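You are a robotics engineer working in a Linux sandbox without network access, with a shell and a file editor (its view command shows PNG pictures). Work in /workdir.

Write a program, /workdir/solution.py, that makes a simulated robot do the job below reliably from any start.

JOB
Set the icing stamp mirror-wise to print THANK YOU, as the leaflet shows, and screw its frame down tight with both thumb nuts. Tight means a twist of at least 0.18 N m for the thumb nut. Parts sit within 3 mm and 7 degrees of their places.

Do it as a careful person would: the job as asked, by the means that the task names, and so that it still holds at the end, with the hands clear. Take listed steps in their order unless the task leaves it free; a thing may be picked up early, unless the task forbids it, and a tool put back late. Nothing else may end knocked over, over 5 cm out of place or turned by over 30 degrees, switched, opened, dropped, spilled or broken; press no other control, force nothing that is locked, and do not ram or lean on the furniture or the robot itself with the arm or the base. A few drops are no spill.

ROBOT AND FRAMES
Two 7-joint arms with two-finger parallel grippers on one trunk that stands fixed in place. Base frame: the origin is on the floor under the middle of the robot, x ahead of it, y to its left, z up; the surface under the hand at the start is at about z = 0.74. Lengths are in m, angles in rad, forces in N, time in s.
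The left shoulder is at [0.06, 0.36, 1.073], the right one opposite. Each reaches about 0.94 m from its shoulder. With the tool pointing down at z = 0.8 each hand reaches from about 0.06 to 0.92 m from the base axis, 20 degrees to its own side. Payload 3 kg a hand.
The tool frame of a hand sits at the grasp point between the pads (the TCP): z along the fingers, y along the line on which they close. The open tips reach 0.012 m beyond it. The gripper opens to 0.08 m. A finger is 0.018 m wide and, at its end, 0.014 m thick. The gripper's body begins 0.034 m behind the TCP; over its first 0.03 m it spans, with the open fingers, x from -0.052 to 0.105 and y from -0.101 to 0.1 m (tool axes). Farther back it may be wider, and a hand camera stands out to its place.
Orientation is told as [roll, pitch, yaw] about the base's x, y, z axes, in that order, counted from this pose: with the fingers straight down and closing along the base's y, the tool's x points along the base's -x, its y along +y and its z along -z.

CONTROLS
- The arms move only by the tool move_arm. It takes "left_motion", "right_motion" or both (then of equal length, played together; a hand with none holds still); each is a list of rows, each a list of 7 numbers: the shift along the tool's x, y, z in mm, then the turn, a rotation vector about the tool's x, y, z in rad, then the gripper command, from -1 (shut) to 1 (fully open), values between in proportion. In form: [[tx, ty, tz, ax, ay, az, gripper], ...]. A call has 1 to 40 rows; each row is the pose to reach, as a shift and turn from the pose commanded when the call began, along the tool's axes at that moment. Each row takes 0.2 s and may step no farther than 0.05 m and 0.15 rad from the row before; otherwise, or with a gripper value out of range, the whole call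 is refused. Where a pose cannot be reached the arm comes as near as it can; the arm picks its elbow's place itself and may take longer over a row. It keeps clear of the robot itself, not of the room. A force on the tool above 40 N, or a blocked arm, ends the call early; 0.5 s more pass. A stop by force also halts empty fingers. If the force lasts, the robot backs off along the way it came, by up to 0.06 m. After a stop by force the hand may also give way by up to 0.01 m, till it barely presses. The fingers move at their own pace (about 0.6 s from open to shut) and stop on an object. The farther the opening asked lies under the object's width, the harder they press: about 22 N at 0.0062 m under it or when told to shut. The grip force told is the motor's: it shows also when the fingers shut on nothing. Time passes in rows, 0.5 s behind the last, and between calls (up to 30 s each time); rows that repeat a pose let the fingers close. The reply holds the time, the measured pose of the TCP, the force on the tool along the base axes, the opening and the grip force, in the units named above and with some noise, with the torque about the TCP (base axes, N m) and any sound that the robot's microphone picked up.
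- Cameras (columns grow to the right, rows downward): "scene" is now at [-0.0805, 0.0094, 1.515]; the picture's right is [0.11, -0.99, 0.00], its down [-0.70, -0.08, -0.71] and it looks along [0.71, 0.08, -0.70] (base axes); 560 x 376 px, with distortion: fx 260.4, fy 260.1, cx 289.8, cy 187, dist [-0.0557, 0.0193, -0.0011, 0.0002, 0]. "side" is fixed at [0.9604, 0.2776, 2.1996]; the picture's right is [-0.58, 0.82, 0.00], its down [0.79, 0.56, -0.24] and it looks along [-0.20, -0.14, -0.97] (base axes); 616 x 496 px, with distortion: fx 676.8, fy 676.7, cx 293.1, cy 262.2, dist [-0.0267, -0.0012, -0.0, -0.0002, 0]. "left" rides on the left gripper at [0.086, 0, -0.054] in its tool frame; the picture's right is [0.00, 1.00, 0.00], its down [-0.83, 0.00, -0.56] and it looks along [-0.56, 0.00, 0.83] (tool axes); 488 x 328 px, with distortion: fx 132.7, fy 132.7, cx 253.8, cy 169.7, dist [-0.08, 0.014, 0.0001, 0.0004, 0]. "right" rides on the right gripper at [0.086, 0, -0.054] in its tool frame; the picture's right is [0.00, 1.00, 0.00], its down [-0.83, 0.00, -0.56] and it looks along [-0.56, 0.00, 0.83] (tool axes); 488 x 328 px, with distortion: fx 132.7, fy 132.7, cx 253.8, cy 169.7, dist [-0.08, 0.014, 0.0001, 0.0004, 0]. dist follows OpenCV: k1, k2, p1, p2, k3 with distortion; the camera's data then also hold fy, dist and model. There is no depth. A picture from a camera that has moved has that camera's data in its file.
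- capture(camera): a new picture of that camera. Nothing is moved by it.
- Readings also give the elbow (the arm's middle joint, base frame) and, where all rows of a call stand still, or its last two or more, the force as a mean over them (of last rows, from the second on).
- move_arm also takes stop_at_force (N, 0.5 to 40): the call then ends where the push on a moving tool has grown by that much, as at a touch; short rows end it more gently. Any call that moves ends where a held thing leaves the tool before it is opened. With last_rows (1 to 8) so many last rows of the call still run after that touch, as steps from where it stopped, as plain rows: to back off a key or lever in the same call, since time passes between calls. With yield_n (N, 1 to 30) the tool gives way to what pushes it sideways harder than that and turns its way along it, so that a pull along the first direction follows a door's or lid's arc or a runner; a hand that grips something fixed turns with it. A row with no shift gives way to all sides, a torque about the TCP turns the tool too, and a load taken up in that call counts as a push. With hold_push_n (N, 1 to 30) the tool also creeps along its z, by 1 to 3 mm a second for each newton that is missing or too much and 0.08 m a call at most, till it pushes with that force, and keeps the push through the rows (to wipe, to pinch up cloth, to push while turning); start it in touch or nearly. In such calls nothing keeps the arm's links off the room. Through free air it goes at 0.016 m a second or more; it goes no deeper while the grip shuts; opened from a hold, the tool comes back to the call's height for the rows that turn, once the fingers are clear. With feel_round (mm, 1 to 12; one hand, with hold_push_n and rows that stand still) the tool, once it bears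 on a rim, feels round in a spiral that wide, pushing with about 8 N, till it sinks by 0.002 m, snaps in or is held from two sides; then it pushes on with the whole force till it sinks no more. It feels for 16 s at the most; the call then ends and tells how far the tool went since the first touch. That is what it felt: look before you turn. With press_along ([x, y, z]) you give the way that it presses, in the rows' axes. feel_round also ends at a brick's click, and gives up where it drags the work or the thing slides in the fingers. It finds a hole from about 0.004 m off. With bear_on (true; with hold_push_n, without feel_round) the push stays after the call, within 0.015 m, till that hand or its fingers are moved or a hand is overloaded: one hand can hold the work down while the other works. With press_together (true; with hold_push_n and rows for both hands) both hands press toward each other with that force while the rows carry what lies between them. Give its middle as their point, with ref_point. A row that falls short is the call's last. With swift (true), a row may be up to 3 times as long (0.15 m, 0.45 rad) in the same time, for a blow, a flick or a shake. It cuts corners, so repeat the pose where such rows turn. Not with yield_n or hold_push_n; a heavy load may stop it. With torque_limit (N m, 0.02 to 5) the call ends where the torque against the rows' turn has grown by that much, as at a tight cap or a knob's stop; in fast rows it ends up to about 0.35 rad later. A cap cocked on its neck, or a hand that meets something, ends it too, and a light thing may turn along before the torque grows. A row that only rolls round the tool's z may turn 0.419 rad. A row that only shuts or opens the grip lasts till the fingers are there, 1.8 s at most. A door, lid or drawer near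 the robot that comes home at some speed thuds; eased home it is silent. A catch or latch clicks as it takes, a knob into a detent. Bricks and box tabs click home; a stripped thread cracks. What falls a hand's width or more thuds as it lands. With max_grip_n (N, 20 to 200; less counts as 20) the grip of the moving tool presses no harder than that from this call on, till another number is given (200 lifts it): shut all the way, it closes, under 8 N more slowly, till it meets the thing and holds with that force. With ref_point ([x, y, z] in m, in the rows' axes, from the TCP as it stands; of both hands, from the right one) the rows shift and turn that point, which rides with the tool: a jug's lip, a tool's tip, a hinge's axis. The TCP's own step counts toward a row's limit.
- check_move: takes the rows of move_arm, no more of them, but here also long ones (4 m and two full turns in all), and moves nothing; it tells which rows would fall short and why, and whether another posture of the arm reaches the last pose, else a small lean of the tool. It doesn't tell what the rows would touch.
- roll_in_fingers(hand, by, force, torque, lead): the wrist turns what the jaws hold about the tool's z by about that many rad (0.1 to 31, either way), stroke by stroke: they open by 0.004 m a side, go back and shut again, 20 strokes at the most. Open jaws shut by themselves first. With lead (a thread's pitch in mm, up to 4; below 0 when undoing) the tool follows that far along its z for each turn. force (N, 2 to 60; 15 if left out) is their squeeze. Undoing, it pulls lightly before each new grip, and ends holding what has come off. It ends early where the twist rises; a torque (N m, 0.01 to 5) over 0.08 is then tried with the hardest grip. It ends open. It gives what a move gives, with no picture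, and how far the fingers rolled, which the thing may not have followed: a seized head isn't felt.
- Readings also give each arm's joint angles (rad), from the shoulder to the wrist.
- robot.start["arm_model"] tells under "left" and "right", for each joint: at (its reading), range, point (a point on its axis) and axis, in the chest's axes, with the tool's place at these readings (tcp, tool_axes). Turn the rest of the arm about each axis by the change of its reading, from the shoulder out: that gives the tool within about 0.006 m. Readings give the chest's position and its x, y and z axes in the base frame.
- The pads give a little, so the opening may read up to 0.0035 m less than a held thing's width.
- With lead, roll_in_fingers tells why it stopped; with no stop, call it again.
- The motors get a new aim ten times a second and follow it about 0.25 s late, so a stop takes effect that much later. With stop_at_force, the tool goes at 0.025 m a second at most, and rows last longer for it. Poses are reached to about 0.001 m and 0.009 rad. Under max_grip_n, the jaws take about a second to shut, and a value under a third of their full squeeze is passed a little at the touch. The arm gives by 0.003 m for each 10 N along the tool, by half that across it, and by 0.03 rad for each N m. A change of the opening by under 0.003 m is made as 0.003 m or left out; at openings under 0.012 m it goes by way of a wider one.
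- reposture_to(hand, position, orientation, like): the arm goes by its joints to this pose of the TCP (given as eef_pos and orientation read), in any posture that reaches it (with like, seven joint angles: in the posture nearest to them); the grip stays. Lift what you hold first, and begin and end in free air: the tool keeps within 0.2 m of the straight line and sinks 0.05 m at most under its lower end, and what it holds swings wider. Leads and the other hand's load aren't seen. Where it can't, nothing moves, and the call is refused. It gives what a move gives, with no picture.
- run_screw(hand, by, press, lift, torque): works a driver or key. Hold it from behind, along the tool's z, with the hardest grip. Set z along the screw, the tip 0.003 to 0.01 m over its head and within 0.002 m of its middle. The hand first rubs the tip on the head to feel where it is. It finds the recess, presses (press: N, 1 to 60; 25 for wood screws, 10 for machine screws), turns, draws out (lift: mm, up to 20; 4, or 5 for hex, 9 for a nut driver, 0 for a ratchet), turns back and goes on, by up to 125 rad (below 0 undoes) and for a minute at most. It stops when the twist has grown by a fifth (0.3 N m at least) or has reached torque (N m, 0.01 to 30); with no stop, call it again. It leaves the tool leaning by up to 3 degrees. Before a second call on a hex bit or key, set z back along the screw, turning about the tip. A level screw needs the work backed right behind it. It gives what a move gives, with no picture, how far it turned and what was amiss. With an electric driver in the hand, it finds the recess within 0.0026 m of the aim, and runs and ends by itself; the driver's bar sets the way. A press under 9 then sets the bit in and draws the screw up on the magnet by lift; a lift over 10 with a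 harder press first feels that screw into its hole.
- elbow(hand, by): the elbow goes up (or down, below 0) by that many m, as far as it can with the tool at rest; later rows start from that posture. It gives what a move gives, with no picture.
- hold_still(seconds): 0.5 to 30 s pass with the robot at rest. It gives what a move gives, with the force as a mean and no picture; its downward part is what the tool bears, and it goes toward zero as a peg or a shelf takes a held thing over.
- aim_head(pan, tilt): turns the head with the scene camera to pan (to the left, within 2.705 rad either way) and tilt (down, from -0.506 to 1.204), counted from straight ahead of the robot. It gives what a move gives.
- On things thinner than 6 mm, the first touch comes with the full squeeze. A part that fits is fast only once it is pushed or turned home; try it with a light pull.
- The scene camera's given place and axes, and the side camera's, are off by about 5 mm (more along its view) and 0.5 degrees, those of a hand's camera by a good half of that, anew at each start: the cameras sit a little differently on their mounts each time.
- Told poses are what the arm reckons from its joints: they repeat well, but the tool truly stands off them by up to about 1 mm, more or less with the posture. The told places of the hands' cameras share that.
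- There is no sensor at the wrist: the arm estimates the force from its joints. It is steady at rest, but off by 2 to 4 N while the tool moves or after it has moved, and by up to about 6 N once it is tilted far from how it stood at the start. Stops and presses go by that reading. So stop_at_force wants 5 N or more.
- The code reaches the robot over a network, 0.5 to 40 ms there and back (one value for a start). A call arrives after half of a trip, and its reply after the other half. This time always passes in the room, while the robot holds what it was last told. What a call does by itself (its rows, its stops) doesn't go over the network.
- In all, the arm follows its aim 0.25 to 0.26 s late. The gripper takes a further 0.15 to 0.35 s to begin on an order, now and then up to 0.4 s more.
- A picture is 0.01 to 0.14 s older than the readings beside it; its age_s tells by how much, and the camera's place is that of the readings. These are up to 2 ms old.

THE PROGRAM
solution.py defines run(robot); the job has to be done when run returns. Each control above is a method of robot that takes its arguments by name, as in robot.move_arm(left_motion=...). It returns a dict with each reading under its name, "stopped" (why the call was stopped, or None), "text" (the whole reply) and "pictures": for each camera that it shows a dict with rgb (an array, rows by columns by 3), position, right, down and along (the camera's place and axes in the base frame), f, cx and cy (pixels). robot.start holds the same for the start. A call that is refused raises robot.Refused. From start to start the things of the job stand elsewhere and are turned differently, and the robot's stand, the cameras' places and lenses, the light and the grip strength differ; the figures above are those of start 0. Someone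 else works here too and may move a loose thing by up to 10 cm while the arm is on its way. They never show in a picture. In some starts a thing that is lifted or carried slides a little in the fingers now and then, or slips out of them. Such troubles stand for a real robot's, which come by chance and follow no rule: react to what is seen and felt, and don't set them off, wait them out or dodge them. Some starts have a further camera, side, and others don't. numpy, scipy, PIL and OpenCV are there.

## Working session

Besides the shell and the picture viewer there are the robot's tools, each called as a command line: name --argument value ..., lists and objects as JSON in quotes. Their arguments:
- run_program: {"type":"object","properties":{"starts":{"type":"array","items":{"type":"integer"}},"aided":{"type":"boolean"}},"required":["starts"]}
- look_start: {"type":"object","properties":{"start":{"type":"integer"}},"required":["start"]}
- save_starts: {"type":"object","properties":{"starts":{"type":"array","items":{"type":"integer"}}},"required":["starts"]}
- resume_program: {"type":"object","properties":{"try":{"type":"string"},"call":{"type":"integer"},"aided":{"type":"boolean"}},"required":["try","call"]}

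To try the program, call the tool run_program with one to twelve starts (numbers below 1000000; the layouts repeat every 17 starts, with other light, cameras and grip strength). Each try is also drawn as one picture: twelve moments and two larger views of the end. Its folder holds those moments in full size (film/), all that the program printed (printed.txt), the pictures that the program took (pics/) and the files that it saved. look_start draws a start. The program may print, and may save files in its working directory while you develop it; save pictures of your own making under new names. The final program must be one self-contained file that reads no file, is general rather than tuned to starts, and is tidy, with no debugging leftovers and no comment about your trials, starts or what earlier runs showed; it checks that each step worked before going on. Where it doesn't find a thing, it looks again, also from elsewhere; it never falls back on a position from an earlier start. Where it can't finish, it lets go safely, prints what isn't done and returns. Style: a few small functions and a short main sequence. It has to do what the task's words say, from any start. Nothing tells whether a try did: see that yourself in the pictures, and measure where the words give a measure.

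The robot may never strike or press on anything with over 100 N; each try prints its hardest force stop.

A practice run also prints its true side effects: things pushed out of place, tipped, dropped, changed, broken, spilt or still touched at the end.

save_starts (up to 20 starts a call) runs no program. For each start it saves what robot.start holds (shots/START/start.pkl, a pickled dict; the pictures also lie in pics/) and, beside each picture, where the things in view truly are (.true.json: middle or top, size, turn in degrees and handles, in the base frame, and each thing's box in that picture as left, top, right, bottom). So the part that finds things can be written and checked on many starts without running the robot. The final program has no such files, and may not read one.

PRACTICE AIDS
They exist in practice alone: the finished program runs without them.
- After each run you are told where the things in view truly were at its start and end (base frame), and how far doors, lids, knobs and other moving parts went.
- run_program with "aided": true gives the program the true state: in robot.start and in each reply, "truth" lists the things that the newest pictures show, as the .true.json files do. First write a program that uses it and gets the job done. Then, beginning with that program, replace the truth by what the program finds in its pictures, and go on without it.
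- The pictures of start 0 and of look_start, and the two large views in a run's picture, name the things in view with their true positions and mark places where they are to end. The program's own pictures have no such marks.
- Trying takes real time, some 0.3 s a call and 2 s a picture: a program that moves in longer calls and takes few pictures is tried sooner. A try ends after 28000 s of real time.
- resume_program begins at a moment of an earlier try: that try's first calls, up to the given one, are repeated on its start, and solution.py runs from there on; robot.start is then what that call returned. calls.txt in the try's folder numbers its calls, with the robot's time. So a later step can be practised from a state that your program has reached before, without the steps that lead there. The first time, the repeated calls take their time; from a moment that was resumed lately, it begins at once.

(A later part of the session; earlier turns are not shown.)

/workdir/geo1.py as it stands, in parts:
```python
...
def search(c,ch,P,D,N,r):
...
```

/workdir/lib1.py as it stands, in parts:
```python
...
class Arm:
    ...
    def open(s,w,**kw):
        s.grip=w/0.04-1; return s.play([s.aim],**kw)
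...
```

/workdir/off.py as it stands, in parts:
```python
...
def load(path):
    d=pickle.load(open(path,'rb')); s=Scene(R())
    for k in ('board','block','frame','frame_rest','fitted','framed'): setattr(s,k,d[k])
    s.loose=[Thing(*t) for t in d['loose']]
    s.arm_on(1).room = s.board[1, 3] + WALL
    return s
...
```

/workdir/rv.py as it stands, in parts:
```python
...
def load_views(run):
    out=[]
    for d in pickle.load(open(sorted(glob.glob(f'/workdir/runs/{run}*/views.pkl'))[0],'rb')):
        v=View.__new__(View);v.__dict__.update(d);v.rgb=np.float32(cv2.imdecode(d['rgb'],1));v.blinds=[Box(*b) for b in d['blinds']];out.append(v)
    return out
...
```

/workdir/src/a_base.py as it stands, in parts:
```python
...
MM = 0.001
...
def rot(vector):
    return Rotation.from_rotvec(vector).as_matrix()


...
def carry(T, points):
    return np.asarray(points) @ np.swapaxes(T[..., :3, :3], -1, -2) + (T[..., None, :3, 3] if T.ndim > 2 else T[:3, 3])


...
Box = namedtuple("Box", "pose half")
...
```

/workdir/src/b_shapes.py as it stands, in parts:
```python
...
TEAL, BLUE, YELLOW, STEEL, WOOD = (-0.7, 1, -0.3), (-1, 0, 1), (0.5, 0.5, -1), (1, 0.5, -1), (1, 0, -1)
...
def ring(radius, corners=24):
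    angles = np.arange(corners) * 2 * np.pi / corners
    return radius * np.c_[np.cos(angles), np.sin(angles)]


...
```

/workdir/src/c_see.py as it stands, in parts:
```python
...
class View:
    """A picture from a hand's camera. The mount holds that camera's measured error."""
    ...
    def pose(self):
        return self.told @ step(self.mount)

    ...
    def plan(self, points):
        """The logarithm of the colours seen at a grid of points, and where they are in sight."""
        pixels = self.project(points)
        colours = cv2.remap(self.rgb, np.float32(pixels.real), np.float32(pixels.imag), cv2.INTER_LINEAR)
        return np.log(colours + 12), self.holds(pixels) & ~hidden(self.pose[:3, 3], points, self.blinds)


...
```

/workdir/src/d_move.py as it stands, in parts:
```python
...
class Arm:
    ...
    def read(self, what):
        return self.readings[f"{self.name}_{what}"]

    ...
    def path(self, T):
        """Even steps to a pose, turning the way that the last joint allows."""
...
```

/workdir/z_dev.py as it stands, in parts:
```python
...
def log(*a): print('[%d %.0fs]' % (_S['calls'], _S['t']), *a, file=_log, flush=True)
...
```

run_program --starts '[82,77,70,66,61,63]' --aided true

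```text
start 82: the program ran to its end; ended at 1637 s after 907 calls; force stops 0; side effects: none; picture: runs/041_start82/film.png
truly, at the start (base frame, m): stamp block middle [0.779, 0.104, 0.771], turned -91.0 degrees; letter t tile middle [0.838, 0.395, 0.764], turned 72.0 degrees; letter h tile middle [0.873, 0.178, 0.764], turned -74.0 degrees; letter a tile middle [0.802, -0.127, 0.764], turned 114.0 degrees; letter n tile middle [0.623, 0.311, 0.764], turned -174.0 degrees; letter k tile middle [0.863, 0.232, 0.764], turned 26.0 degrees; heart tile middle [0.852, -0.09, 0.764], turned 94.0 degrees; letter y tile middle [0.751, -0.088, 0.764], turned 177.0 degrees; letter o tile middle [0.786, 0.273, 0.764], turned 40.0 degrees; letter u tile middle [0.695, -0.206, 0.758], turned 28.0 degrees; heart tile middle [0.573, 0.368, 0.764], turned 21.0 degrees; stamp frame middle [0.624, 0.108, 0.771], turned -91.0 degrees; thumb nut middle [0.552, 0.256, 0.753], turned -57.0 degrees; thumb nut middle [0.683, -0.083, 0.757], turned -71.0 degrees; frame rest middle [0.624, 0.108, 0.758], turned -91.0 degrees; blue prep board middle [0.719, 0.106, 0.746], turned -91.0 degrees
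truly, at the end (base frame, m): stamp block middle [0.768, 0.107, 0.771], turned -93.0 degrees; letter t tile middle [0.787, 0.059, 0.784], turned -93.0 degrees; letter h tile middle [0.789, 0.083, 0.784], turned 87.0 degrees; letter a tile middle [0.79, 0.106, 0.784], turned -93.0 degrees; letter n tile middle [0.791, 0.128, 0.784], turned -93.0 degrees; letter k tile middle [0.793, 0.151, 0.784], turned -93.0 degrees; heart tile middle [0.743, 0.062, 0.784], turned -93.0 degrees; letter y tile middle [0.745, 0.085, 0.784], turned -93.0 degrees; letter o tile middle [0.746, 0.108, 0.784], turned -93.0 degrees; letter u tile middle [0.748, 0.131, 0.784], turned -93.0 degrees; heart tile middle [0.749, 0.154, 0.784], turned -93.0 degrees; stamp frame middle [0.768, 0.106, 0.784], turned -93.0 degrees; thumb nut middle [0.773, 0.201, 0.785], turned 175.0 degrees; thumb nut middle [0.763, 0.013, 0.785], turned -123.0 degrees; door lever middle [0.389, 0.722, 1.021], turned to -0.0 degrees (shut 0.0, open 40.0)
truly, parts that move: door lever turns from 0 (shut) to 40 (open) degrees: -0 at the start, -0 to -0 on the way, -0 at the end
Done: the stamp is set and screwed down.
grip 29.6 elbow 0.432 troubles 1

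start 77: the program ran to its end; ended at 2157 s after 1130 calls; force stops 0; side effects: none; picture: runs/041_start77/film.png
truly, at the start (base frame, m): stamp block middle [0.75, 0.095, 0.771], turned -90.0 degrees; letter t tile middle [0.839, 0.175, 0.764], turned -172.0 degrees; letter h tile middle [0.831, 0.071, 0.764], turned -138.0 degrees; letter a tile middle [0.796, -0.146, 0.764], turned -114.0 degrees; letter n tile middle [0.883, 0.344, 0.751], turned -111.0 degrees; letter k tile middle [0.708, 0.324, 0.764], turned -154.0 degrees; heart tile middle [0.758, -0.057, 0.764], turned 49.0 degrees; letter y tile middle [0.894, -0.13, 0.752], turned 174.0 degrees; letter o tile middle [0.575, 0.304, 0.764], turned -179.0 degrees; letter u tile middle [0.769, -0.227, 0.752], turned 170.0 degrees; heart tile middle [0.673, 0.254, 0.764], turned 64.0 degrees; stamp frame middle [0.595, 0.095, 0.771], turned -90.0 degrees; thumb nut middle [0.751, 0.25, 0.757], turned 3.0 degrees; thumb nut middle [0.832, -0.01, 0.757], turned 170.0 degrees; frame rest middle [0.595, 0.095, 0.758], turned -90.0 degrees; blue prep board middle [0.69, 0.095, 0.746], turned -90.0 degrees
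truly, at the end (base frame, m): stamp block middle [0.753, 0.096, 0.771], turned -92.0 degrees; letter t tile middle [0.774, 0.049, 0.784], turned -92.0 degrees; letter h tile middle [0.775, 0.072, 0.784], turned 88.0 degrees; letter a tile middle [0.775, 0.096, 0.784], turned -92.0 degrees; letter n tile middle [0.776, 0.118, 0.784], turned -92.0 degrees; letter k tile middle [0.777, 0.141, 0.784], turned -92.0 degrees; heart tile middle [0.733, 0.143, 0.784], turned -91.0 degrees; letter y tile middle [0.731, 0.074, 0.784], turned -92.0 degrees; letter o tile middle [0.731, 0.097, 0.784], turned -92.0 degrees; letter u tile middle [0.732, 0.12, 0.784], turned -92.0 degrees; heart tile middle [0.73, 0.051, 0.784], turned -92.0 degrees; stamp frame middle [0.753, 0.096, 0.784], turned -92.0 degrees; thumb nut middle [0.756, 0.19, 0.785], turned -85.0 degrees; thumb nut middle [0.751, 0.002, 0.785], turned 48.0 degrees; door lever middle [0.389, 0.722, 1.021], turned to -0.0 degrees (shut 0.0, open 40.0)
truly, parts that move: door lever turns from 0 (shut) to 40 (open) degrees: -0 at the start, -0 to -0 on the way, -0 at the end
Done: the stamp is set and screwed down.
grip 32.8 elbow 0.461 troubles 1

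start 70: the program ran to its end; ended at 1537 s after 824 calls; force stops 0; side effects: none; picture: runs/041_start70/film.png
truly, at the start (base frame, m): stamp block middle [0.76, 0.111, 0.771], turned -88.0 degrees; letter t tile middle [0.694, 0.404, 0.764], turned 10.0 degrees; letter h tile middle [0.681, -0.073, 0.764], turned -45.0 degrees; letter a tile middle [0.529, -0.082, 0.758], turned -118.0 degrees; letter n tile middle [0.652, 0.312, 0.764], turned -122.0 degrees; letter k tile middle [0.749, 0.351, 0.764], turned -52.0 degrees; heart tile middle [0.812, -0.172, 0.764], turned -175.0 degrees; letter y tile middle [0.619, -0.071, 0.764], turned -84.0 degrees; letter o tile middle [0.731, 0.304, 0.764], turned 116.0 degrees; letter u tile middle [0.747, -0.174, 0.764], turned -120.0 degrees; heart tile middle [0.616, 0.392, 0.764], turned -106.0 degrees; stamp frame middle [0.605, 0.106, 0.771], turned -88.0 degrees; thumb nut middle [0.852, 0.214, 0.757], turned 14.0 degrees; thumb nut middle [0.648, -0.185, 0.757], turned 144.0 degrees; frame rest middle [0.605, 0.106, 0.758], turned -88.0 degrees; blue prep board middle [0.7, 0.109, 0.746], turned -88.0 degrees
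truly, at the end (base frame, m): stamp block middle [0.752, 0.112, 0.771], turned -90.0 degrees; letter t tile middle [0.774, 0.066, 0.784], turned -90.0 degrees; letter h tile middle [0.774, 0.089, 0.784], turned 90.0 degrees; letter a tile middle [0.774, 0.112, 0.784], turned -90.0 degrees; letter n tile middle [0.774, 0.135, 0.784], turned 90.0 degrees; letter k tile middle [0.774, 0.158, 0.784], turned -90.0 degrees; heart tile middle [0.73, 0.066, 0.784], turned -90.0 degrees; letter y tile middle [0.73, 0.089, 0.784], turned -90.0 degrees; letter o tile middle [0.73, 0.112, 0.784], turned 90.0 degrees; letter u tile middle [0.731, 0.135, 0.784], turned -91.0 degrees; heart tile middle [0.731, 0.158, 0.784], turned -90.0 degrees; stamp frame middle [0.752, 0.112, 0.784], turned -90.0 degrees; thumb nut middle [0.753, 0.206, 0.785], turned -114.0 degrees; thumb nut middle [0.752, 0.018, 0.785], turned 114.0 degrees; door lever middle [0.389, 0.722, 1.021], turned to -0.0 degrees (shut 0.0, open 40.0)
truly, parts that move: door lever turns from 0 (shut) to 40 (open) degrees: -0 at the start, -0 to -0 on the way, -0 at the end
Done: the stamp is set and screwed down.
grip 27.8 elbow 0.425 troubles 0

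start 66: the program ran to its end; ended at 1766 s after 1028 calls; force stops 0; side effects: none; picture: runs/041_start66/film.png
truly, at the start (base frame, m): stamp block middle [0.757, 0.009, 0.771], turned -89.0 degrees; letter t tile middle [0.703, 0.207, 0.764], turned -103.0 degrees; letter h tile middle [0.603, -0.27, 0.764], turned 171.0 degrees; letter a tile middle [0.579, -0.218, 0.764], turned -131.0 degrees; letter n tile middle [0.53, 0.214, 0.764], turned -52.0 degrees; letter k tile middle [0.699, 0.16, 0.764], turned -111.0 degrees; heart tile middle [0.86, -0.016, 0.764], turned -121.0 degrees; letter y tile middle [0.824, -0.279, 0.764], turned 2.0 degrees; letter o tile middle [0.627, 0.211, 0.764], turned -41.0 degrees; letter u tile middle [0.728, -0.326, 0.752], turned -159.0 degrees; heart tile middle [0.571, 0.275, 0.764], turned -162.0 degrees; stamp frame middle [0.602, 0.005, 0.771], turned -89.0 degrees; thumb nut middle [0.684, 0.303, 0.757], turned 170.0 degrees; thumb nut middle [0.66, -0.16, 0.757], turned 177.0 degrees; frame rest middle [0.602, 0.005, 0.758], turned -89.0 degrees; blue prep board middle [0.697, 0.007, 0.746], turned -89.0 degrees
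truly, at the end (base frame, m): stamp block middle [0.76, 0.004, 0.771], turned -92.0 degrees; letter t tile middle [0.781, -0.043, 0.784], turned -92.0 degrees; letter h tile middle [0.781, -0.02, 0.784], turned 88.0 degrees; letter a tile middle [0.782, 0.003, 0.784], turned -92.0 degrees; letter n tile middle [0.783, 0.026, 0.784], turned -92.0 degrees; letter k tile middle [0.783, 0.049, 0.784], turned -92.0 degrees; heart tile middle [0.739, 0.05, 0.784], turned -91.0 degrees; letter y tile middle [0.737, -0.019, 0.784], turned -92.0 degrees; letter o tile middle [0.738, 0.004, 0.784], turned -92.0 degrees; letter u tile middle [0.739, 0.027, 0.784], turned -92.0 degrees; heart tile middle [0.737, -0.042, 0.784], turned -92.0 degrees; stamp frame middle [0.76, 0.003, 0.784], turned -91.0 degrees; thumb nut middle [0.762, 0.098, 0.785], turned 127.0 degrees; thumb nut middle [0.757, -0.09, 0.785], turned 138.0 degrees; door lever middle [0.389, 0.622, 1.021], turned to -0.0 degrees (shut 0.0, open 40.0)
truly, parts that move: door lever turns from 0 (shut) to 40 (open) degrees: -0 at the start, -0 to -0 on the way, -0 at the end
Done: the stamp is set and screwed down.
grip 25.9 elbow 0.3931 troubles 5

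start 61: the program ran to its end; ended at 1944 s after 1080 calls; force stops 0; side effects: none; picture: runs/041_start61/film.png
truly, at the start (base frame, m): stamp block middle [0.741, 0.042, 0.771], turned -98.0 degrees; letter t tile middle [0.706, 0.197, 0.764], turned -10.0 degrees; letter h tile middle [0.838, -0.006, 0.764], turned 70.0 degrees; letter a tile middle [0.891, -0.163, 0.75], turned 43.0 degrees; letter n tile middle [0.712, -0.121, 0.764], turned -106.0 degrees; letter k tile middle [0.82, 0.268, 0.764], turned -17.0 degrees; heart tile middle [0.651, -0.226, 0.764], turned 91.0 degrees; letter y tile middle [0.635, -0.144, 0.764], turned -83.0 degrees; letter o tile middle [0.549, 0.252, 0.764], turned -135.0 degrees; letter u tile middle [0.697, -0.335, 0.752], turned 68.0 degrees; heart tile middle [0.618, 0.266, 0.764], turned -5.0 degrees; stamp frame middle [0.608, 0.017, 0.771], turned -92.0 degrees; thumb nut middle [0.75, 0.307, 0.757], turned -178.0 degrees; thumb nut middle [0.829, -0.119, 0.757], turned -141.0 degrees; frame rest middle [0.608, 0.017, 0.758], turned -92.0 degrees; blue prep board middle [0.703, 0.014, 0.746], turned -92.0 degrees
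truly, at the end (base frame, m): stamp block middle [0.749, 0.038, 0.771], turned -102.0 degrees; letter t tile middle [0.76, -0.011, 0.784], turned -103.0 degrees; letter h tile middle [0.765, 0.012, 0.784], turned 78.0 degrees; letter a tile middle [0.77, 0.034, 0.784], turned -102.0 degrees; letter n tile middle [0.775, 0.056, 0.784], turned 77.0 degrees; letter k tile middle [0.78, 0.079, 0.784], turned -102.0 degrees; heart tile middle [0.717, -0.002, 0.784], turned -102.0 degrees; letter y tile middle [0.722, 0.02, 0.784], turned -102.0 degrees; letter o tile middle [0.727, 0.043, 0.784], turned 78.0 degrees; letter u tile middle [0.732, 0.065, 0.784], turned -103.0 degrees; heart tile middle [0.737, 0.088, 0.784], turned -103.0 degrees; stamp frame middle [0.748, 0.039, 0.784], turned -102.0 degrees; thumb nut middle [0.769, 0.13, 0.785], turned 130.0 degrees; thumb nut middle [0.728, -0.053, 0.785], turned 116.0 degrees; door lever middle [0.389, 0.622, 1.021], turned to -0.0 degrees (shut 0.0, open 40.0)
truly, parts that move: door lever turns from 0 (shut) to 40 (open) degrees: -0 at the start, -0 to -0 on the way, -0 at the end
Done: the stamp is set and screwed down.
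grip 29.6 elbow 0.3981 troubles 1

start 63: the program ran to its end; ended at 2000 s after 1099 calls; force stops 0; side effects: none; picture: runs/041_start63/film.png
truly, at the start (base frame, m): stamp block middle [0.774, 0.044, 0.771], turned 79.0 degrees; letter t tile middle [0.694, 0.238, 0.764], turned 17.0 degrees; letter h tile middle [0.838, -0.317, 0.751], turned -6.0 degrees; letter a tile middle [0.731, -0.111, 0.764], turned -30.0 degrees; letter n tile middle [0.86, 0.285, 0.764], turned 36.0 degrees; letter k tile middle [0.571, 0.19, 0.764], turned -128.0 degrees; heart tile middle [0.716, -0.168, 0.764], turned -112.0 degrees; letter y tile middle [0.574, -0.271, 0.764], turned 40.0 degrees; letter o tile middle [0.676, 0.194, 0.764], turned 69.0 degrees; letter u tile middle [0.765, -0.255, 0.764], turned -106.0 degrees; heart tile middle [0.801, 0.288, 0.764], turned -36.0 degrees; stamp frame middle [0.615, 0.007, 0.771], turned -90.0 degrees; thumb nut middle [0.569, 0.254, 0.757], turned -163.0 degrees; thumb nut middle [0.613, -0.19, 0.757], turned -146.0 degrees; frame rest middle [0.615, 0.007, 0.758], turned -90.0 degrees; blue prep board middle [0.71, 0.008, 0.746], turned -90.0 degrees
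truly, at the end (base frame, m): stamp block middle [0.76, 0.042, 0.771], turned 75.0 degrees; letter t tile middle [0.77, -0.008, 0.784], turned -105.0 degrees; letter h tile middle [0.775, 0.014, 0.784], turned 75.0 degrees; letter a tile middle [0.781, 0.037, 0.784], turned -105.0 degrees; letter n tile middle [0.787, 0.059, 0.784], turned -105.0 degrees; letter k tile middle [0.793, 0.081, 0.784], turned -105.0 degrees; heart tile middle [0.727, 0.003, 0.784], turned -105.0 degrees; letter y tile middle [0.733, 0.025, 0.784], turned -105.0 degrees; letter o tile middle [0.739, 0.048, 0.784], turned -105.0 degrees; letter u tile middle [0.745, 0.07, 0.784], turned -105.0 degrees; heart tile middle [0.751, 0.092, 0.784], turned -105.0 degrees; stamp frame middle [0.761, 0.043, 0.784], turned -104.0 degrees; thumb nut middle [0.736, -0.049, 0.785], turned 150.0 degrees; thumb nut middle [0.784, 0.133, 0.785], turned 148.0 degrees; door lever middle [0.389, 0.622, 1.021], turned to -0.0 degrees (shut 0.0, open 40.0)
truly, parts that move: door lever turns from 0 (shut) to 40 (open) degrees: -0 at the start, -0 to -0 on the way, -0 at the end
Done: the stamp is set and screwed down.
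grip 39.8 elbow 0.3961 troubles 3
```

```bash
cd /workdir; grep -n "TROUBLE\|leant\|UNTANGLE\|SLID\|HOOK\|stops so far\|crack" runs/041_*/log.txt | cut -c1-210; grep -h "END" runs/041_*/log.txt | cut -c1-200; grep -h "wring\|tighten .* True" runs/041_*/log.txt | cut -c1-60 | awk '{$1="";$2="";print}' | sed 's/thumb.*//' | sort | uniq -c
```

```text
runs/041_start61/log.txt:39:[212 348s] TROUBLE in fit the K did not go into its place
runs/041_start63/log.txt:248:[795 1425s] TROUBLE in take the fingers met something on their way down
runs/041_start63/log.txt:263:[822 1469s] TROUBLE in take the fingers met something on their way down
runs/041_start63/log.txt:277:[848 1512s] TROUBLE in take the fingers met something on their way down
runs/041_start66/log.txt:43:[173 276s] TROUBLE in travel the left hand did not get to its place: stopped in row 4 (left hand): the held thing left the tool; the commanded pose is now the measured one
runs/041_start66/log.txt:118:[373 557s] TROUBLE in fit the heart did not go into its place
runs/041_start66/log.txt:133:[401 604s] TROUBLE in take the fingers met something on their way down
runs/041_start66/log.txt:145:[430 646s] TROUBLE in take the fingers met something on their way down
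runs/041_start66/log.txt:178:[555 826s] TROUBLE in travel the right hand did not get to its place: stopped in row 5 (right hand): the held thing left the tool; the commanded pose is now the measured one
runs/041_start77/log.txt:102:[421 680s] TROUBLE in travel the left hand did not get to its place: stopped in row 11 (left hand): the held thing left the tool; the commanded pose is now the measured one
runs/041_start82/log.txt:66:[258 400s] TROUBLE in take the fingers shut on nothing
[1080 1944s] END real 2382 cpu 319 pictures 183 rss 528 elbows 0.3981 -0.4029 147 j5 0.766 j6 0.34
[1099 2000s] END real 2302 cpu 224 pictures 196 rss 511 elbows 0.3961 -0.4171 162 j5 1.11 j6 0.36
[1028 1766s] END real 2064 cpu 174 pictures 194 rss 481 elbows 0.3931 -0.3961 117 j5 0.524 j6 0.307
[824 1537s] END real 2052 cpu 174 pictures 143 rss 516 elbows 0.425 -0.372 111 j5 0.567 j6 0.407
[1130 2157s] END real 2475 cpu 188 pictures 179 rss 502 elbows 0.461 -0.423 161 j5 1.178 j6 0.333
[907 1637s] END real 1782 cpu 75 pictures 156 rss 429 elbows 0.432 -0.3779 124 j5 0.691 j6 0.332
      6   tighten left True 
      6   tighten right True 
     12   wring (0.21, 3, 6) True
     12   wring (0.35, 3, 6) True
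```

```bash
cd /workdir && cat nutlog.py; python nutlog.py runs/04[01]_start* 2>&1 | tail -40
```

```text
import re,sys
for d in sys.argv[1:]:
    out=[];on=0;side=None
    for l in open(d+'/log.txt'):
        m=re.search(r'STATE (screw_on|tighten)(left|right)',l)
        if m: on=1;side=m[2];out.append('\n '+m[1]+' '+side+':');continue
        if not on: continue
        if '   true (' in l:
            L=eval(l[l.index(') [')+2:]);b=L[0];n=[x for x in L[1:] if 0.78<x[1][2]<0.8 and (x[1][1]>b[1][1])==(side=='left')]
            if n:
                v='%d'%((n[0][0]-b[0])%360)
                if out[-1]!=v: out.append(v)
        elif 'roll_in_fingers' in l: out.append('R%s%s'%(re.search(r'rolled: ([-\d.]+)',l)[1],'T' if 'rose to' in l else 'S'+re.search(r'about ([\d.]+)',l)[1] if 'too hard' in l else '!' if 'stopped' in l else ''))
        elif ' wring' in l: out.append('W'+re.search(r'\(([\d.]+)',l)[1]+l.split()[-1][0])
        elif 'torque grew' in l: out.append('s'+re.search(r'row (\d+)',l)[1])
        elif 'TROUBLE' in l: out.append('TROUBLE')
        elif ' gap ' in l: out.append('gap'+l.split()[4][:4])
    print(d,*out)
 tighten left: 304 s9 303 s8 304 s9 W0.21T 304 s9 304 s12 299 292 s15 W0.35T 291 gap-1.8 
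 tighten right: 152 s11 153 s11 153 s7 W0.21T 153 s11 151 s15 144 s15 W0.35T 142 gap-2.0
runs/040_start64 
 screw_on left: gapinf 88 R19.548 48 R19.722 63 R16.581 57 R11.345 54 gap-1.8 
 screw_on right: gapinf 222 R17.104 324 R17.104 61 R4.067T 203 gap-1.6 
 tighten left: 54 s12 53 s8 53 s12 W0.21T 53 41 s8 40 s8 41 s18 W0.35T 40 gap-1.8 
 tighten right: 204 203 s7 201 s8 197 s7 W0.21T 196 s8 189 s8 189 s8 W0.35T 188 gap-1.9
runs/040_start65 
 screw_on left: gapinf 265 R19.548 222 R18.256T 233 gap-1.4 
 screw_on right: gapinf TROUBLE TROUBLE TROUBLE TROUBLE TROUBLE
runs/041_start61 
 screw_on left: gapinf 269 R19.722 212 R18.012T 242 gap-1.9 
 screw_on right: gapinf 257 R17.279 352 R17.279 83 R9.32T 238 gap-1.4 
 tighten left: 243 s12 243 s13 241 s13 W0.21T 240 235 s15 234 233 s7 232 s8 W0.35T 233 gap-1.8 
 tighten right: 239 238 s7 237 s7 235 s7 W0.21T 233 s8 226 222 s10 222 221 219 s21 W0.35T 218 gap-1.8
runs/041_start63 
 screw_on left: gapinf 122 R19.548 77 R19.67 92 R4.084T 86 gap-1.7 
 screw_on right: gapinf TROUBLE TROUBLE TROUBLE 100 R17.279 189 R17.279 279 R4.782T 72 gap-2.0 
 tighten left: 86 s7 84 s7 82 s7 W0.21T 81 s7 80 s8 79 73 s21 W0.35T 72 gap-1.7 
 tighten right: 72 73 s7 75 s8 77 s8 W0.21T 78 s9 78 s8 79 s9 W0.35T 75 gap-2.1
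runs/041_start66 
 screw_on left: gapinf 256 255 R19.722 201 R18.692T 224 gap-1.6 
 screw_on right: gapinf 265 264 R17.279 354 R17.279 84 R4.154T 237 gap-1.3 
 tighten left: 224 s7 224 s8 224 s7 W0.21T 223 s15 221 220 219 s7 219 s8 W0.35T 218 gap-2.1 
 tighten right: 237 238 s12 235 s8 235 s12 W0.21T 235 s11 235 232 s13 232 231 s14 W0.35T 230 gap-1.6
runs/041_start70 
 screw_on left: gapinf 12 R19.548 332 R19.722 345 R12.025T 340 gap-2.2 
 screw_on right: gapinf 229 228 R17.104 323 R17.104 60 R12.706T 208 gap-1.5 
 tighten left: 340 s7 340 s7 341 s7 W0.21T 341 s17 338 s8 338 336 s8 W0.35T 336 gap-2.1 
 tighten right: 208 s10 207 s11 206 s10 W0.21T 206 s11 206 s11 205 s12 W0.35T 204 gap-1.8
runs/041_start77 
 screw_on left: gapinf 45 R19.722 354 R19.722 20 R14.486 13 R13.439 10 gap-1.8 
 screw_on right: gapinf 174 R17.104 271 R17.104 12 R5.515T 148 gap-1.7 
 tighten left: 11 10 s7 9 s7 8 s7 W0.21T 9 s8 7 s8 7 s8 W0.35T 6 gap-1.5 
 tighten right: 147 s11 147 s12 146 s8 W0.21T 146 s13 142 s14 141 s14 W0.35T 140 gap-1.8
runs/041_start82 
 screw_on left: gapinf 312 313 R19.548 275 R18.71T 278 gap-1.4 
 screw_on right: gapinf 16 R17.104 115 R17.104 211 R5.969T 334 gap-1.3 
 tighten left: 279 s7 278 s8 278 s7 W0.21T 278 s8 278 s21 270 s21 W0.35T 269 gap-1.7 
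 tighten right: 335 334 s8 335 s8 335 s9 W0.21T 335 s10 332 s9 332 s10 W0.35T 330 gap-1.4
```

```bash
cd /workdir && sed -n 238,296p runs/041_start63/log.txt | grep -v "  locate\|ELBOW\|   true\|let_go" | cut -c1-230; echo; sed -n 100,160p runs/041_start66/log.txt | grep -v "  locate\|ELBOW\|   true\|let_go" | cut -c1-230
```

```text
[759 1336s] STATE bring nut
[777 1363s] noticed tile:0.08(939,-145) tile:0.07(546,308) tile:0.06(822,143) tile:0.05(939,-26) tile:0.04(484,356) nut:0.42(644,64) nut:0.43(651,-63)
[777 1363s] examine right tile -> nothing TRUE heart tile d=[41.5 61.5 27. ] yaw -101.0 tilt 0
[787 1407s]   JOINTS right [-0.15  0.59  0.61  2.07 -0.57  0.65 -2.76] model roll -3.13 bend 0.53 (580.0 -99.6 825.5 yaw -153.6 lean -0)
[788 1407s] examine right nut -> nut 0.63 (649.9 -62.8 754.9 yaw -1.8 tilt 84.3) TRUE heart tile d=[75.1 66.8 29.1] yaw -101.0 tilt 0
[788 1407s]  fitting cost 1181.6
[788 1407s]  regrasp cost 116.3 left (708.0 -195.5 769.5 yaw 90.0 lean 48)
[792 1417s]  take left (649.8 -65.7 770.5 yaw -91.0 lean -8) open 46 cost 98.5
[795 1425s]     move_arm ["stopped in row 2 (left hand): the force on the tool changed by as much as was asked; the commanded pose now lies on the row's line, as far along as the tool got"]
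[795 1425s]   go False (649.8 -65.7 770.5 yaw -91.0 lean -8) err [0.78 0.31 6.72] F [0.9, -1.9, 0.7]
[795 1425s] TROUBLE in take the fingers met something on their way down
[803 1437s] overview (711.1 10.3 752.0 yaw -89.5 tilt 0.0) (755.3 44.3 776.6 yaw -100.6 tilt 0.0) (755.3 44.3 779.5 yaw -100.6 tilt 0.0)
[803 1437s] STATE bring nut
[812 1450s]   JOINTS right [-0.15  0.59  0.61  2.07 -0.57  0.64 -2.76] model roll -3.14 bend 0.53 (579.7 -99.4 825.7 yaw -153.4 lean 0)
[813 1450s] examine right nut -> nut 0.61 (648.2 -63.2 754.0 yaw -1.7 tilt 84.5) TRUE heart tile d=[76.8 67.2 30. ] yaw -101.0 tilt 0
[813 1450s]  fitting cost 1194.6
[813 1450s]  regrasp cost 130.2 left (694.6 -179.5 769.5 yaw -157.5 lean 48)
[819 1461s]  take left (648.2 -66.1 769.5 yaw -91.0 lean -8) open 46 cost 112.5
[822 1469s]     move_arm ["stopped in row 2 (left hand): the force on the tool changed by as much as was asked; the commanded pose now lies on the row's line, as far along as the tool got"]
[822 1469s]   go False (648.2 -66.1 769.5 yaw -91.0 lean -8) err [-0.25 -0.64  7.69] F [-0.4, 0.2, 0.3]
[822 1469s] TROUBLE in take the fingers met something on their way down
[829 1480s] overview (706.8 6.7 752.0 yaw -89.7 tilt 0.0) (755.1 44.9 776.6 yaw -100.7 tilt 0.0) (755.1 44.9 779.5 yaw -100.7 tilt 0.0)
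[829 1480s] STATE bring nut
[841 1494s] examine right nut -> nut 0.61 (649.6 -64.1 754.9 yaw -0.1 tilt 85.0) TRUE heart tile d=[75.4 68.1 29.1] yaw -101.0 tilt 0
[841 1494s]  fitting cost 1181.8
[841 1494s]  regrasp cost 116.7 left (693.5 -222.0 769.5 yaw 180.0 lean 48)
[845 1503s]  take left (649.6 -67.0 770.4 yaw -90.4 lean -8) open 46 cost 99.0
[848 1512s]     move_arm ["stopped in row 2 (left hand): the force on the tool changed by as much as was asked; the commanded pose now lies on the row's line, as far along as the tool got"]
[848 1512s]   go False (649.6 -67.0 770.4 yaw -90.4 lean -8) err [0.33 0.81 6.76] F [1.3, 1.2, 1.6]
[848 1512s] TROUBLE in take the fingers met something on their way down
[857 1524s] overview (710.5 7.0 752.0 yaw -89.6 tilt 0.0) (755.4 44.5 776.6 yaw -100.6 tilt 0.0) (755.4 44.5 779.5 yaw -100.6 tilt 0.0)
[857 1524s] survey
[908 1586s] loose nut:0.84(635,184)
[908 1586s] STATE bring nut
[919 1602s] examine left nut -> nut 0.91 (636.0 183.4 757.5 yaw 2.5 tilt 0.0) TRUE thumb nut d=[-0.   0.6 -0.5] yaw -169.0 tilt 0
[922 1608s]  take right (636.0 183.4 766.5 yaw 2.5 lean 0) open 46 cost 3.5
[928 1620s]  held [0.08 0.   8.9 ] width 0.0257 38.8
[931 1623s]   in hand thumb nut [ 0.65 -1.03  9.  ] yaw 178.0 tilt 0 w 0.0257
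[932 1625s]   go True (737.9 -46.3 808.3 yaw -10.5 lean 0) err [-0.43 -0.43  0.1 ] F [2.1, -1.9, -2.0]
[937 1629s]   go True (737.9 -46.3 799.8 yaw -10.5 lean 0) err [-0.53  0.07 -0.1 ] F [0.3, -2.1, -1.9]

[341 529s]  held [-0.52  0.   10.1 ] width 0.0192 25.0
[345 533s]   in hand heart tile [-0.9   0.05  8.5 ] yaw -89.0 tilt 0 w 0.0192
[346 535s]   go True (725.9 52.9 800.1 yaw -88.7 lean 0) err [0.08 0.18 0.3 ] F [0.0, 0.1, -0.7]
[351 540s]     move_arm ["stopped in row 1 (left hand): the force on the tool changed by as much as was asked; the commanded pose now lies on the row's line, as far along as the tool got"]
[351 540s]   go False (725.9 52.9 791.6 yaw -88.7 lean 0) err [-0.12 -1.02  9.  ] F [0.8, 0.2, 0.5]
[352 540s]   go True (725.9 54.2 800.1 yaw -88.7 lean 0) err [-0.29  0.28  0.2 ] F [0.9, -2.1, 2.0]
[357 544s]     move_arm ["stopped in row 1 (left hand): the force on the tool changed by as much as was asked; the commanded pose now lies on the row's line, as far along as the tool got"]
[357 544s]   go False (725.9 54.2 791.6 yaw -88.7 lean 0) err [ 0.81 -0.32  8.8 ] F [1.3, -0.4, 0.1]
[358 545s]   go True (725.9 51.6 800.1 yaw -88.7 lean 0) err [-0.25  0.38  0.2 ] F [1.4, 1.5, 1.2]
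[361 548s]     move_arm ["stopped in row 1 (left hand): the force on the tool changed by as much as was asked; the commanded pose now lies on the row's line, as far along as the tool got"]
[361 548s]   go False (725.9 51.6 791.6 yaw -88.7 lean 0) err [ 0.05 -0.72  8.7 ] F [0.4, 0.7, 0.0]
[362 548s]   go True (727.2 53.0 800.1 yaw -88.7 lean 0) err [-1.02 -0.85  0.5 ] F [1.0, -2.5, 1.2]
[367 552s]     move_arm ["stopped in row 1 (left hand): the force on the tool changed by as much as was asked; the commanded pose now lies on the row's line, as far along as the tool got"]
[367 552s]   go False (727.2 53.0 791.6 yaw -88.7 lean 0) err [0.38 0.45 8.7 ] F [0.5, -1.3, 0.2]
[368 553s]   go True (724.6 52.9 800.1 yaw -88.7 lean 0) err [0.18 0.4  0.3 ] F [2.1, -0.3, 1.3]
[373 557s]     move_arm ["stopped in row 1 (left hand): the force on the tool changed by as much as was asked; the commanded pose now lies on the row's line, as far along as the tool got"]
[373 557s]   go False (724.6 52.9 791.6 yaw -88.7 lean 0) err [ 0.48 -0.5   8.8 ] F [0.1, 0.7, 0.4]
[373 557s] TROUBLE in fit the heart did not go into its place
[373 557s]  regrasp cost 14.7 left (695.6 234.4 772.1 yaw -45.0 lean 0)
[376 563s]     move_arm ["stopped in row 2 (left hand): the force on the tool changed by as much as was asked; the commanded pose now lies on the row's line, as far along as the tool got"]
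[376 563s]   go False (695.6 234.4 772.6 yaw -45.0 lean 0) err [-1.03 -0.67 15.6 ] F [-0.3, -1.0, 1.2]
[385 575s]  spot_frame (602.0 5.1 767.0 yaw -88.6 tilt 0.0) 0.95 stamp frame [0.602, 0.005, 0.771] yaw -89.0 tilt 0;
[385 575s] overview (697.8 5.9 752.0 yaw -88.9 tilt 0.0) (747.2 6.9 776.6 yaw -88.0 tilt 0.0) (602.0 5.1 767.0 yaw -88.6 tilt 0.0)
[385 575s] STATE bring heart
[396 592s] examine left heart -> heart 1.17 (694.5 233.8 762.0 yaw -44.9 tilt 0.0) TRUE heart tile d=[-0.5  0.2  2. ] yaw -45.0 tilt 0
[396 592s]  take left (694.5 233.8 772.0 yaw -44.9 lean 0) open 39 cost 2.7
[401 604s]     move_arm ["stopped in row 2 (left hand): the force on the tool changed by as much as was asked; the commanded pose now lies on the row's line, as far along as the tool got"]
[401 604s]   go False (694.5 233.8 772.0 yaw -44.9 lean 0) err [ 1.28  1.88 16.  ] F [0.8, 0.6, 1.1]
[401 604s] TROUBLE in take the fingers met something on their way down
[410 615s]  spot_frame (602.0 4.7 767.0 yaw -88.8 tilt 0.0) 0.96 stamp frame [0.602, 0.005, 0.771] yaw -89.0 tilt 0;
[410 615s] overview (697.1 5.7 752.0 yaw -88.8 tilt 0.0) (747.4 6.4 776.6 yaw -88.2 tilt 0.0) (602.0 4.7 767.0 yaw -88.8 tilt 0.0)
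[410 615s] STATE bring heart
[424 634s] examine left heart -> heart 1.17 (694.3 234.0 762.0 yaw -44.9 tilt 0.0) TRUE heart tile d=[-0.3  0.   2. ] yaw -45.0 tilt 0
[424 634s]  take left (694.3 234.0 772.0 yaw -44.9 lean 0) open 39 cost 2.7
[430 646s]     move_arm ["stopped in row 2 (left hand): the force on the tool changed by as much as was asked; the commanded pose now lies on the row's line, as far along as the tool got"]
[430 646s]   go False (694.3 234.0 772.0 yaw -44.9 lean 0) err [ 0.18 -0.25 16.3 ] F [-0.9, 0.4, 0.0]
[430 646s] TROUBLE in take the fingers met something on their way down
[437 656s]  spot_frame (602.1 4.6 767.0 yaw -88.8 tilt 0.0) 0.96 stamp frame [0.602, 0.005, 0.771] yaw -89.0 tilt 0;
[437 656s] overview (697.3 6.0 752.0 yaw -88.9 tilt 0.0) (747.6 6.4 776.6 yaw -88.2 tilt 0.0) (602.1 4.6 767.0 yaw -88.8 tilt 0.0)
[437 656s] survey
[487 717s] loose Y:0.64(824,-279) nut:0.85(660,-161) heart:1.04(570,275) nut:0.86(684,303) U:0.58(728,-326) heart:1.17(694,234) O:0.66(713,255)
[487 717s] STATE bring heart
[495 734s] examine left heart -> heart 1.18 (694.3 233.8 762.0 yaw -45.1 tilt 0.0) TRUE heart tile d=[-0.3  0.2  2. ] yaw -45.0 tilt 0
[495 734s]  fitting cost 1001.8
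[495 734s]  regrasp cost 13.8 left (696.0 174.0 769.0 yaw -67.5 lean 0)
[495 734s]  take left (694.3 233.8 769.0 yaw 44.9 lean 0) open 39 cost 1.8
```

```bash
cd /workdir && sed -n '36,56p;92,100p;160,186p' runs/041_start66/log.txt | grep -v "  locate\|ELBOW\|   true\|let_go\|spot_frame\|overview" | cut -c1-230; echo; grep -h "examine .* -> nut" runs/03[2-9]*/log.txt runs/04*/log.txt | awk '{m=$8; t=($0 ~ /TRUE thumb nut/)?"true":"other"; print t, m}' | sort | uniq -c | sort -k2,2 -k3,3n | head -30
```

```text
[156 249s]    looks N 0.55
[156 249s]  check True (-22.8 21.3 5.4 yaw -178.4 tilt 0.0) TRUE letter n tile d=[-0.2 -0.6  2. ] yaw -89.0 tilt 0
[156 249s] STATE bring A
[165 262s] examine left A -> A 1.16 (579.2 -218.4 762.0 yaw -130.8 tilt 0.0) TRUE letter a tile d=[-0.2  0.4  2. ] yaw -131.0 tilt 0
[165 262s]  take left (579.2 -218.4 772.0 yaw -130.8 lean 0) open 39 cost 2.7
[171 273s]  held [ 0.15  0.   10.3 ] width 0.0192 24.7
[173 276s]     move_arm ['stopped in row 4 (left hand): the held thing left the tool; the commanded pose is now the measured one']
[173 276s] TROUBLE in travel the left hand did not get to its place: stopped in row 4 (left hand): the held thing left the tool; the commanded pose is now the measured one
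[180 287s] STATE bring A
[190 301s] noticed H:0.64(602,-270) Y:0.64(824,-279) nut:0.85(660,-161) heart:1.02(860,-16) O:0.56(627,211) heart:1.04(570,275) nut:0.86(684,303) T:0.57(703,207) U:0.58(728,-326) tile:0.20(798,116) tile:0.13(540,319) tile:0.10(541
[190 301s] examine right A -> nothing TRUE thumb nut d=[ 15.7 -19.4   0. ] yaw 177.0 tilt 0
[199 316s] examine right A -> A 1.21 (605.7 -187.7 762.0 yaw -124.1 tilt 0.0) TRUE letter a tile d=[ 0.3 -0.3  2. ] yaw -124.0 tilt 0
[199 316s]  take right (605.7 -187.7 772.0 yaw 55.9 lean 0) open 39 cost 2.7
[205 326s]  held [0.01 0.   9.5 ] width 0.0192 24.7
[209 330s]   in hand letter a tile [0.23 0.34 7.7 ] yaw -89.0 tilt 0 w 0.0192
[310 476s] examine right heart -> heart 1.29 (859.7 -16.4 762.0 yaw -121.3 tilt 0.0) TRUE heart tile d=[0.3 0.4 2. ] yaw -121.0 tilt 0
[310 476s]  fitting cost 737.0
[310 476s]  regrasp cost 44.8 right (691.4 217.4 776.6 yaw 45.0 lean -24)
[310 476s]  take right (854.5 -20.2 776.6 yaw 36.2 lean -24) open 39 cost 25.5
[315 488s]  held [-0.08  0.   15.68] width 0.019 25.1
[320 497s] STATE bring heart
[334 518s] examine left heart -> heart 1.22 (701.6 226.1 762.0 yaw -136.8 tilt 0.0) TRUE heart tile d=[-0.6 -0.1  2. ] yaw -136.0 tilt 0
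[334 518s]  take left (701.6 226.1 772.0 yaw -136.8 lean 0) open 39 cost 2.7
[341 529s]  held [-0.52  0.   10.1 ] width 0.0192 25.0
[495 734s]  take left (694.3 233.8 769.0 yaw 44.9 lean 0) open 39 cost 1.8
[500 744s]  held [-0.31  0.    6.8 ] width 0.0194 25.1
[507 756s] STATE bring heart
[516 768s] examine left heart -> heart 1.28 (695.9 173.7 762.0 yaw -157.4 tilt 0.0) TRUE heart tile d=[0.1 0.3 2. ] yaw -158.0 tilt 0
[516 768s]  take left (695.9 173.7 772.0 yaw -157.4 lean 0) open 39 cost 2.7
[521 777s]  held [ 0.41 -0.    9.7 ] width 0.0192 25.5
[525 782s]   in hand heart tile [0.24 0.03 8.1 ] yaw -88.0 tilt 0 w 0.0192
[526 784s]   go True (724.7 52.1 799.7 yaw -87.5 lean 0) err [ 0.31  0.49 -0.5 ] F [0.9, 0.0, -0.2]
[531 787s]   go True (724.7 52.1 791.2 yaw -87.5 lean 0) err [ 0.01 -0.01  0.7 ] F [1.0, -1.6, 1.9]
[534 790s]    looks heart 0.85
[534 790s]  check True (-46.9 -22.4 5.4 yaw 0.6 tilt 0.0) TRUE heart tile d=[ 0.6 -1.   2. ] yaw -88.0 tilt 0
[534 790s] STATE bring U
[546 808s] examine right U -> U 1.01 (728.3 -325.8 750.0 yaw -158.9 tilt 0.0) TRUE letter u tile d=[-0.3 -0.2  2. ] yaw -159.0 tilt 0
[546 808s]  take right (728.3 -325.8 760.0 yaw 21.1 lean 0) open 28 cost 3.8
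[552 822s]  held [-0.09  0.    9.8 ] width 0.0192 24.8
[555 826s]     move_arm ['stopped in row 5 (right hand): the held thing left the tool; the commanded pose is now the measured one']
[555 826s] TROUBLE in travel the right hand did not get to its place: stopped in row 5 (right hand): the held thing left the tool; the commanded pose is now the measured one
[561 835s] STATE bring U
[572 853s] noticed Y:0.64(824,-279) nut:0.85(660,-161) heart:1.04(570,275) nut:0.86(684,303) O:0.66(713,255) U:1.10(728,-232)

      2 other 0.61
      1 other 0.63
      1 true 0.40
      2 true 0.56
      2 true 0.81
      2 true 0.82
      1 true 0.83
      3 true 0.84
      2 true 0.85
      1 true 0.86
      1 true 0.87
      7 true 0.88
     14 true 0.89
     27 true 0.90
     44 true 0.91
     28 true 0.92
      1 true 0.93
```

```bash
cd /workdir && grep -h "examine .* -> " runs/03[2-9]*/log.txt runs/04*/log.txt | python -c "
import sys,re,numpy as np
R=[]
for l in sys.stdin:
    m=re.search(r'-> (\w+) ([\d.]+) \(([-\d.]+) ([-\d.]+) ([-\d.]+) yaw \S+ tilt ([\d.]+)\) TRUE (.*) d=\[(.*)\]',l)
    if not m: continue
    d=np.linalg.norm(np.array(m[8].split(),float)); R.append((float(m[2]),m[1],d,m[7],float(m[6]),m[3],m[4]))
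R.sort()
for r in R:
    if r[0]<0.62 or r[2]>7 or (r[1]=='nut' and r[0]<0.85): print('%.2f %s d=%.0f %s tilt %.0f (%s %s)'%r)
print(len(R))"
```

```text
0.40 nut d=1 thumb nut tilt 0 (588.0 234.9)
0.47 tile d=4 letter t tile tilt 178 (898.3 336.8)
0.52 tile d=2 letter k tile tilt 91 (895.2 225.6)
0.54 tile d=3 letter a tile tilt 176 (889.4 -303.0)
0.55 tile d=4 letter n tile tilt 176 (878.8 345.6)
0.56 nut d=1 thumb nut tilt 0 (838.6 264.2)
0.56 nut d=1 thumb nut tilt 0 (838.4 264.0)
0.57 tile d=3 letter t tile tilt 101 (672.0 343.7)
0.57 tile d=3 letter t tile tilt 166 (890.3 255.7)
0.58 tile d=4 letter n tile tilt 174 (878.9 345.3)
0.58 tile d=4 letter a tile tilt 177 (888.7 -303.5)
0.60 tile d=2 letter a tile tilt 100 (890.8 -302.8)
0.60 tile d=3 letter h tile tilt 172 (837.8 -314.0)
0.60 tile d=5 letter h tile tilt 171 (838.3 -312.2)
0.61 nut d=106 heart tile tilt 85 (649.6 -64.1)
0.61 nut d=106 heart tile tilt 84 (648.2 -63.2)
0.61 tile d=2 letter y tile tilt 163 (894.1 -129.0)
0.61 tile d=2 letter t tile tilt 101 (522.8 372.4)
0.63 nut d=105 heart tile tilt 84 (649.9 -62.8)
0.81 nut d=1 thumb nut tilt 53 (800.0 -360.8)
0.81 nut d=1 thumb nut tilt 51 (534.3 -72.1)
0.82 nut d=1 thumb nut tilt 51 (535.4 -72.1)
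0.82 nut d=1 thumb nut tilt 54 (799.9 -361.1)
0.83 nut d=2 thumb nut tilt 51 (535.8 -71.0)
0.84 nut d=1 thumb nut tilt 51 (552.5 256.1)
0.84 nut d=2 thumb nut tilt 53 (800.1 -361.1)
0.84 nut d=3 thumb nut tilt 44 (551.2 255.9)
795
```

```bash
cd /workdir && grep -l "nut 0.40\|nut 0.56" runs/0[34]*/log.txt; cat > t25.py <<'E'
exec(open('rv.py').read())
import os
rows=[]
for d in sorted(glob.glob('runs/03[2368]_start*')+glob.glob('runs/04[01]_start*')):
    if not os.path.exists(d+'/views.pkl') or 'start60' in d: continue
    raw=[x for x in pickle.load(open(d+'/views.pkl','rb')) if x['tag']=='examine nut' and x['truth']]
    res={}
    for x in raw:
        v=View.__new__(View);v.__dict__.update(x);v.rgb=np.float32(cv2.imdecode(x['rgb'],1));v.blinds=[Box(*b) for b in x['blinds']]
        H,W=v.rgb.shape[:2]
        white=np.log(np.median(v.rgb[int(.9*H):,W//4:3*W//4],axis=(0,1))+12)@YELLOW
        ns=[t for t in x['truth'] if 'nut' in t['name'] and np.linalg.norm(np.array(t['centre'])-x['at'][:3,3])<0.13 and t['tilt']<5]
        for t in ns:
            body=carry(pose(t['centre']),np.c_[ring(9*MM,12),np.zeros(12)])[None]
            c,s=v.plan(body)
            if s.all(): res.setdefault(x['hand'],[]).append((np.median(c@YELLOW),white))
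    for h,r in res.items():
        r=np.array(r); rows.append((np.median(r[:,0]),np.median(r[:,1]))); print(d[5:],h,len(r),'nut %.2f white %.2f (%.2f..%.2f) diff %.2f'%(np.median(r[:,0]),np.median(r[:,1]),r[:,1].min(),r[:,1].max(),np.median(r[:,0]-r[:,1])))
r=np.array(rows); print(np.polyfit(r[:,1],r[:,0],1), np.std(r[:,0]), np.std(r[:,0]-r[:,1]))
E
OMP_NUM_THREADS=1 python t25.py | sort -k5,5n | awk 'NR<=14 || NR%6==0'
cat > t26.py <<'E'
exec(open('rv.py').read())
V=load_views('041_start66'); A=[v for v in V if v.call in (334,345)]
V=load_views('041_start63'); B=[v for v in V if 778<=v.call<=788][:2]
for v in B:
    H,W=v.rgb.shape[:2]; print(np.log(np.median(v.rgb[int(.9*H):,W//4:3*W//4],axis=(0,1))+12)@YELLOW, np.median(v.plan(carry(pose([.6499,-.0628,.7549],rot([0,np.pi/2,0])),np.c_[ring(9*MM,12),np.zeros(12)])[None])[0]@YELLOW))
print([(t['name'],t['centre']) for t in A[-1].truth])
ims=[np.uint8(cv2.resize(v.rgb,None,fx=1.5,fy=1.5)) for v in A+B]
cv2.imwrite('v/nm.png',np.vstack([np.hstack(ims[:2]),np.hstack(ims[2:])])[...,::-1])
E
OMP_NUM_THREADS=1 python t26.py
```

```text
runs/040_start55/log.txt
[0.96 1.36] 0.1119519309984259 0.05926260765655112
040_start55 left 9 nut 0.72 white -0.61 (-0.65..-0.59) diff 1.33
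032_start33 right 3 nut 1.24 white -0.07 (-0.08..-0.07) diff 1.31
038_start51 left 3 nut 1.25 white -0.07 (-0.08..-0.06) diff 1.34
040_start65 left 63 nut 1.25 white -0.07 (-0.09..-0.03) diff 1.30
036_start50 left 3 nut 1.27 white 0.08 (0.08..0.09) diff 1.19
038_start67 right 3 nut 1.27 white -0.08 (-0.10..-0.08) diff 1.37
040_start64 right 3 nut 1.27 white -0.08 (-0.08..-0.07) diff 1.34
033_start32 right 3 nut 1.28 white -0.08 (-0.09..-0.08) diff 1.37
038_start58 left 3 nut 1.28 white -0.03 (-0.04..-0.02) diff 1.32
040_start62 right 3 nut 1.28 white -0.06 (-0.06..-0.05) diff 1.34
032_start33 left 3 nut 1.29 white -0.03 (-0.03..-0.03) diff 1.31
033_start18 left 6 nut 1.29 white 0.02 (0.00..0.07) diff 1.28
038_start52 left 3 nut 1.29 white -0.00 (-0.01..0.03) diff 1.29
033_start45 left 3 nut 1.32 white 0.05 (0.05..0.06) diff 1.27
040_start62 left 3 nut 1.34 white 0.03 (0.03..0.04) diff 1.31
038_start59 left 9 nut 1.36 white 0.07 (0.03..0.11) diff 1.27
033_start45 right 3 nut 1.39 white 0.09 (0.08..0.09) diff 1.30
041_start82 left 3 nut 1.40 white 0.06 (0.03..0.06) diff 1.34
036_start23 left 3 nut 1.44 white 0.09 (0.08..0.12) diff 1.35
032_start0 right 3 nut 1.46 white 0.10 (0.04..0.10) diff 1.36
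033_start21 right 9 nut 1.50 white 0.04 (0.01..0.06) diff 1.45
0.15184473991394043 0.5464231967926025
0.15420913696289062 0.49563658237457275
[('stamp block', [0.748, 0.008, 0.771]), ('letter t tile', [0.772, -0.038, 0.784]), ('letter h tile', [0.771, -0.015, 0.784]), ('letter a tile', [0.771, 0.008, 0.784]), ('letter n tile', [0.77, 0.031, 0.784]), ('letter k tile', [0.769, 0.054, 0.784]), ('heart tile', [0.726, 0.052, 0.827]), ('letter y tile', [0.824, -0.279, 0.764]), ('letter o tile', [0.71, 0.254, 0.764]), ('letter u tile', [0.728, -0.326, 0.752]), ('heart tile', [0.571, 0.275, 0.764]), ('stamp frame', [0.602, 0.005, 0.771]), ('thumb nut', [0.684, 0.303, 0.757]), ('thumb nut', [0.66, -0.16, 0.757]), ('blue prep board', [0.697, 0.007, 0.746]), ('frame rest', [0.602, 0.005, 0.758])]
```

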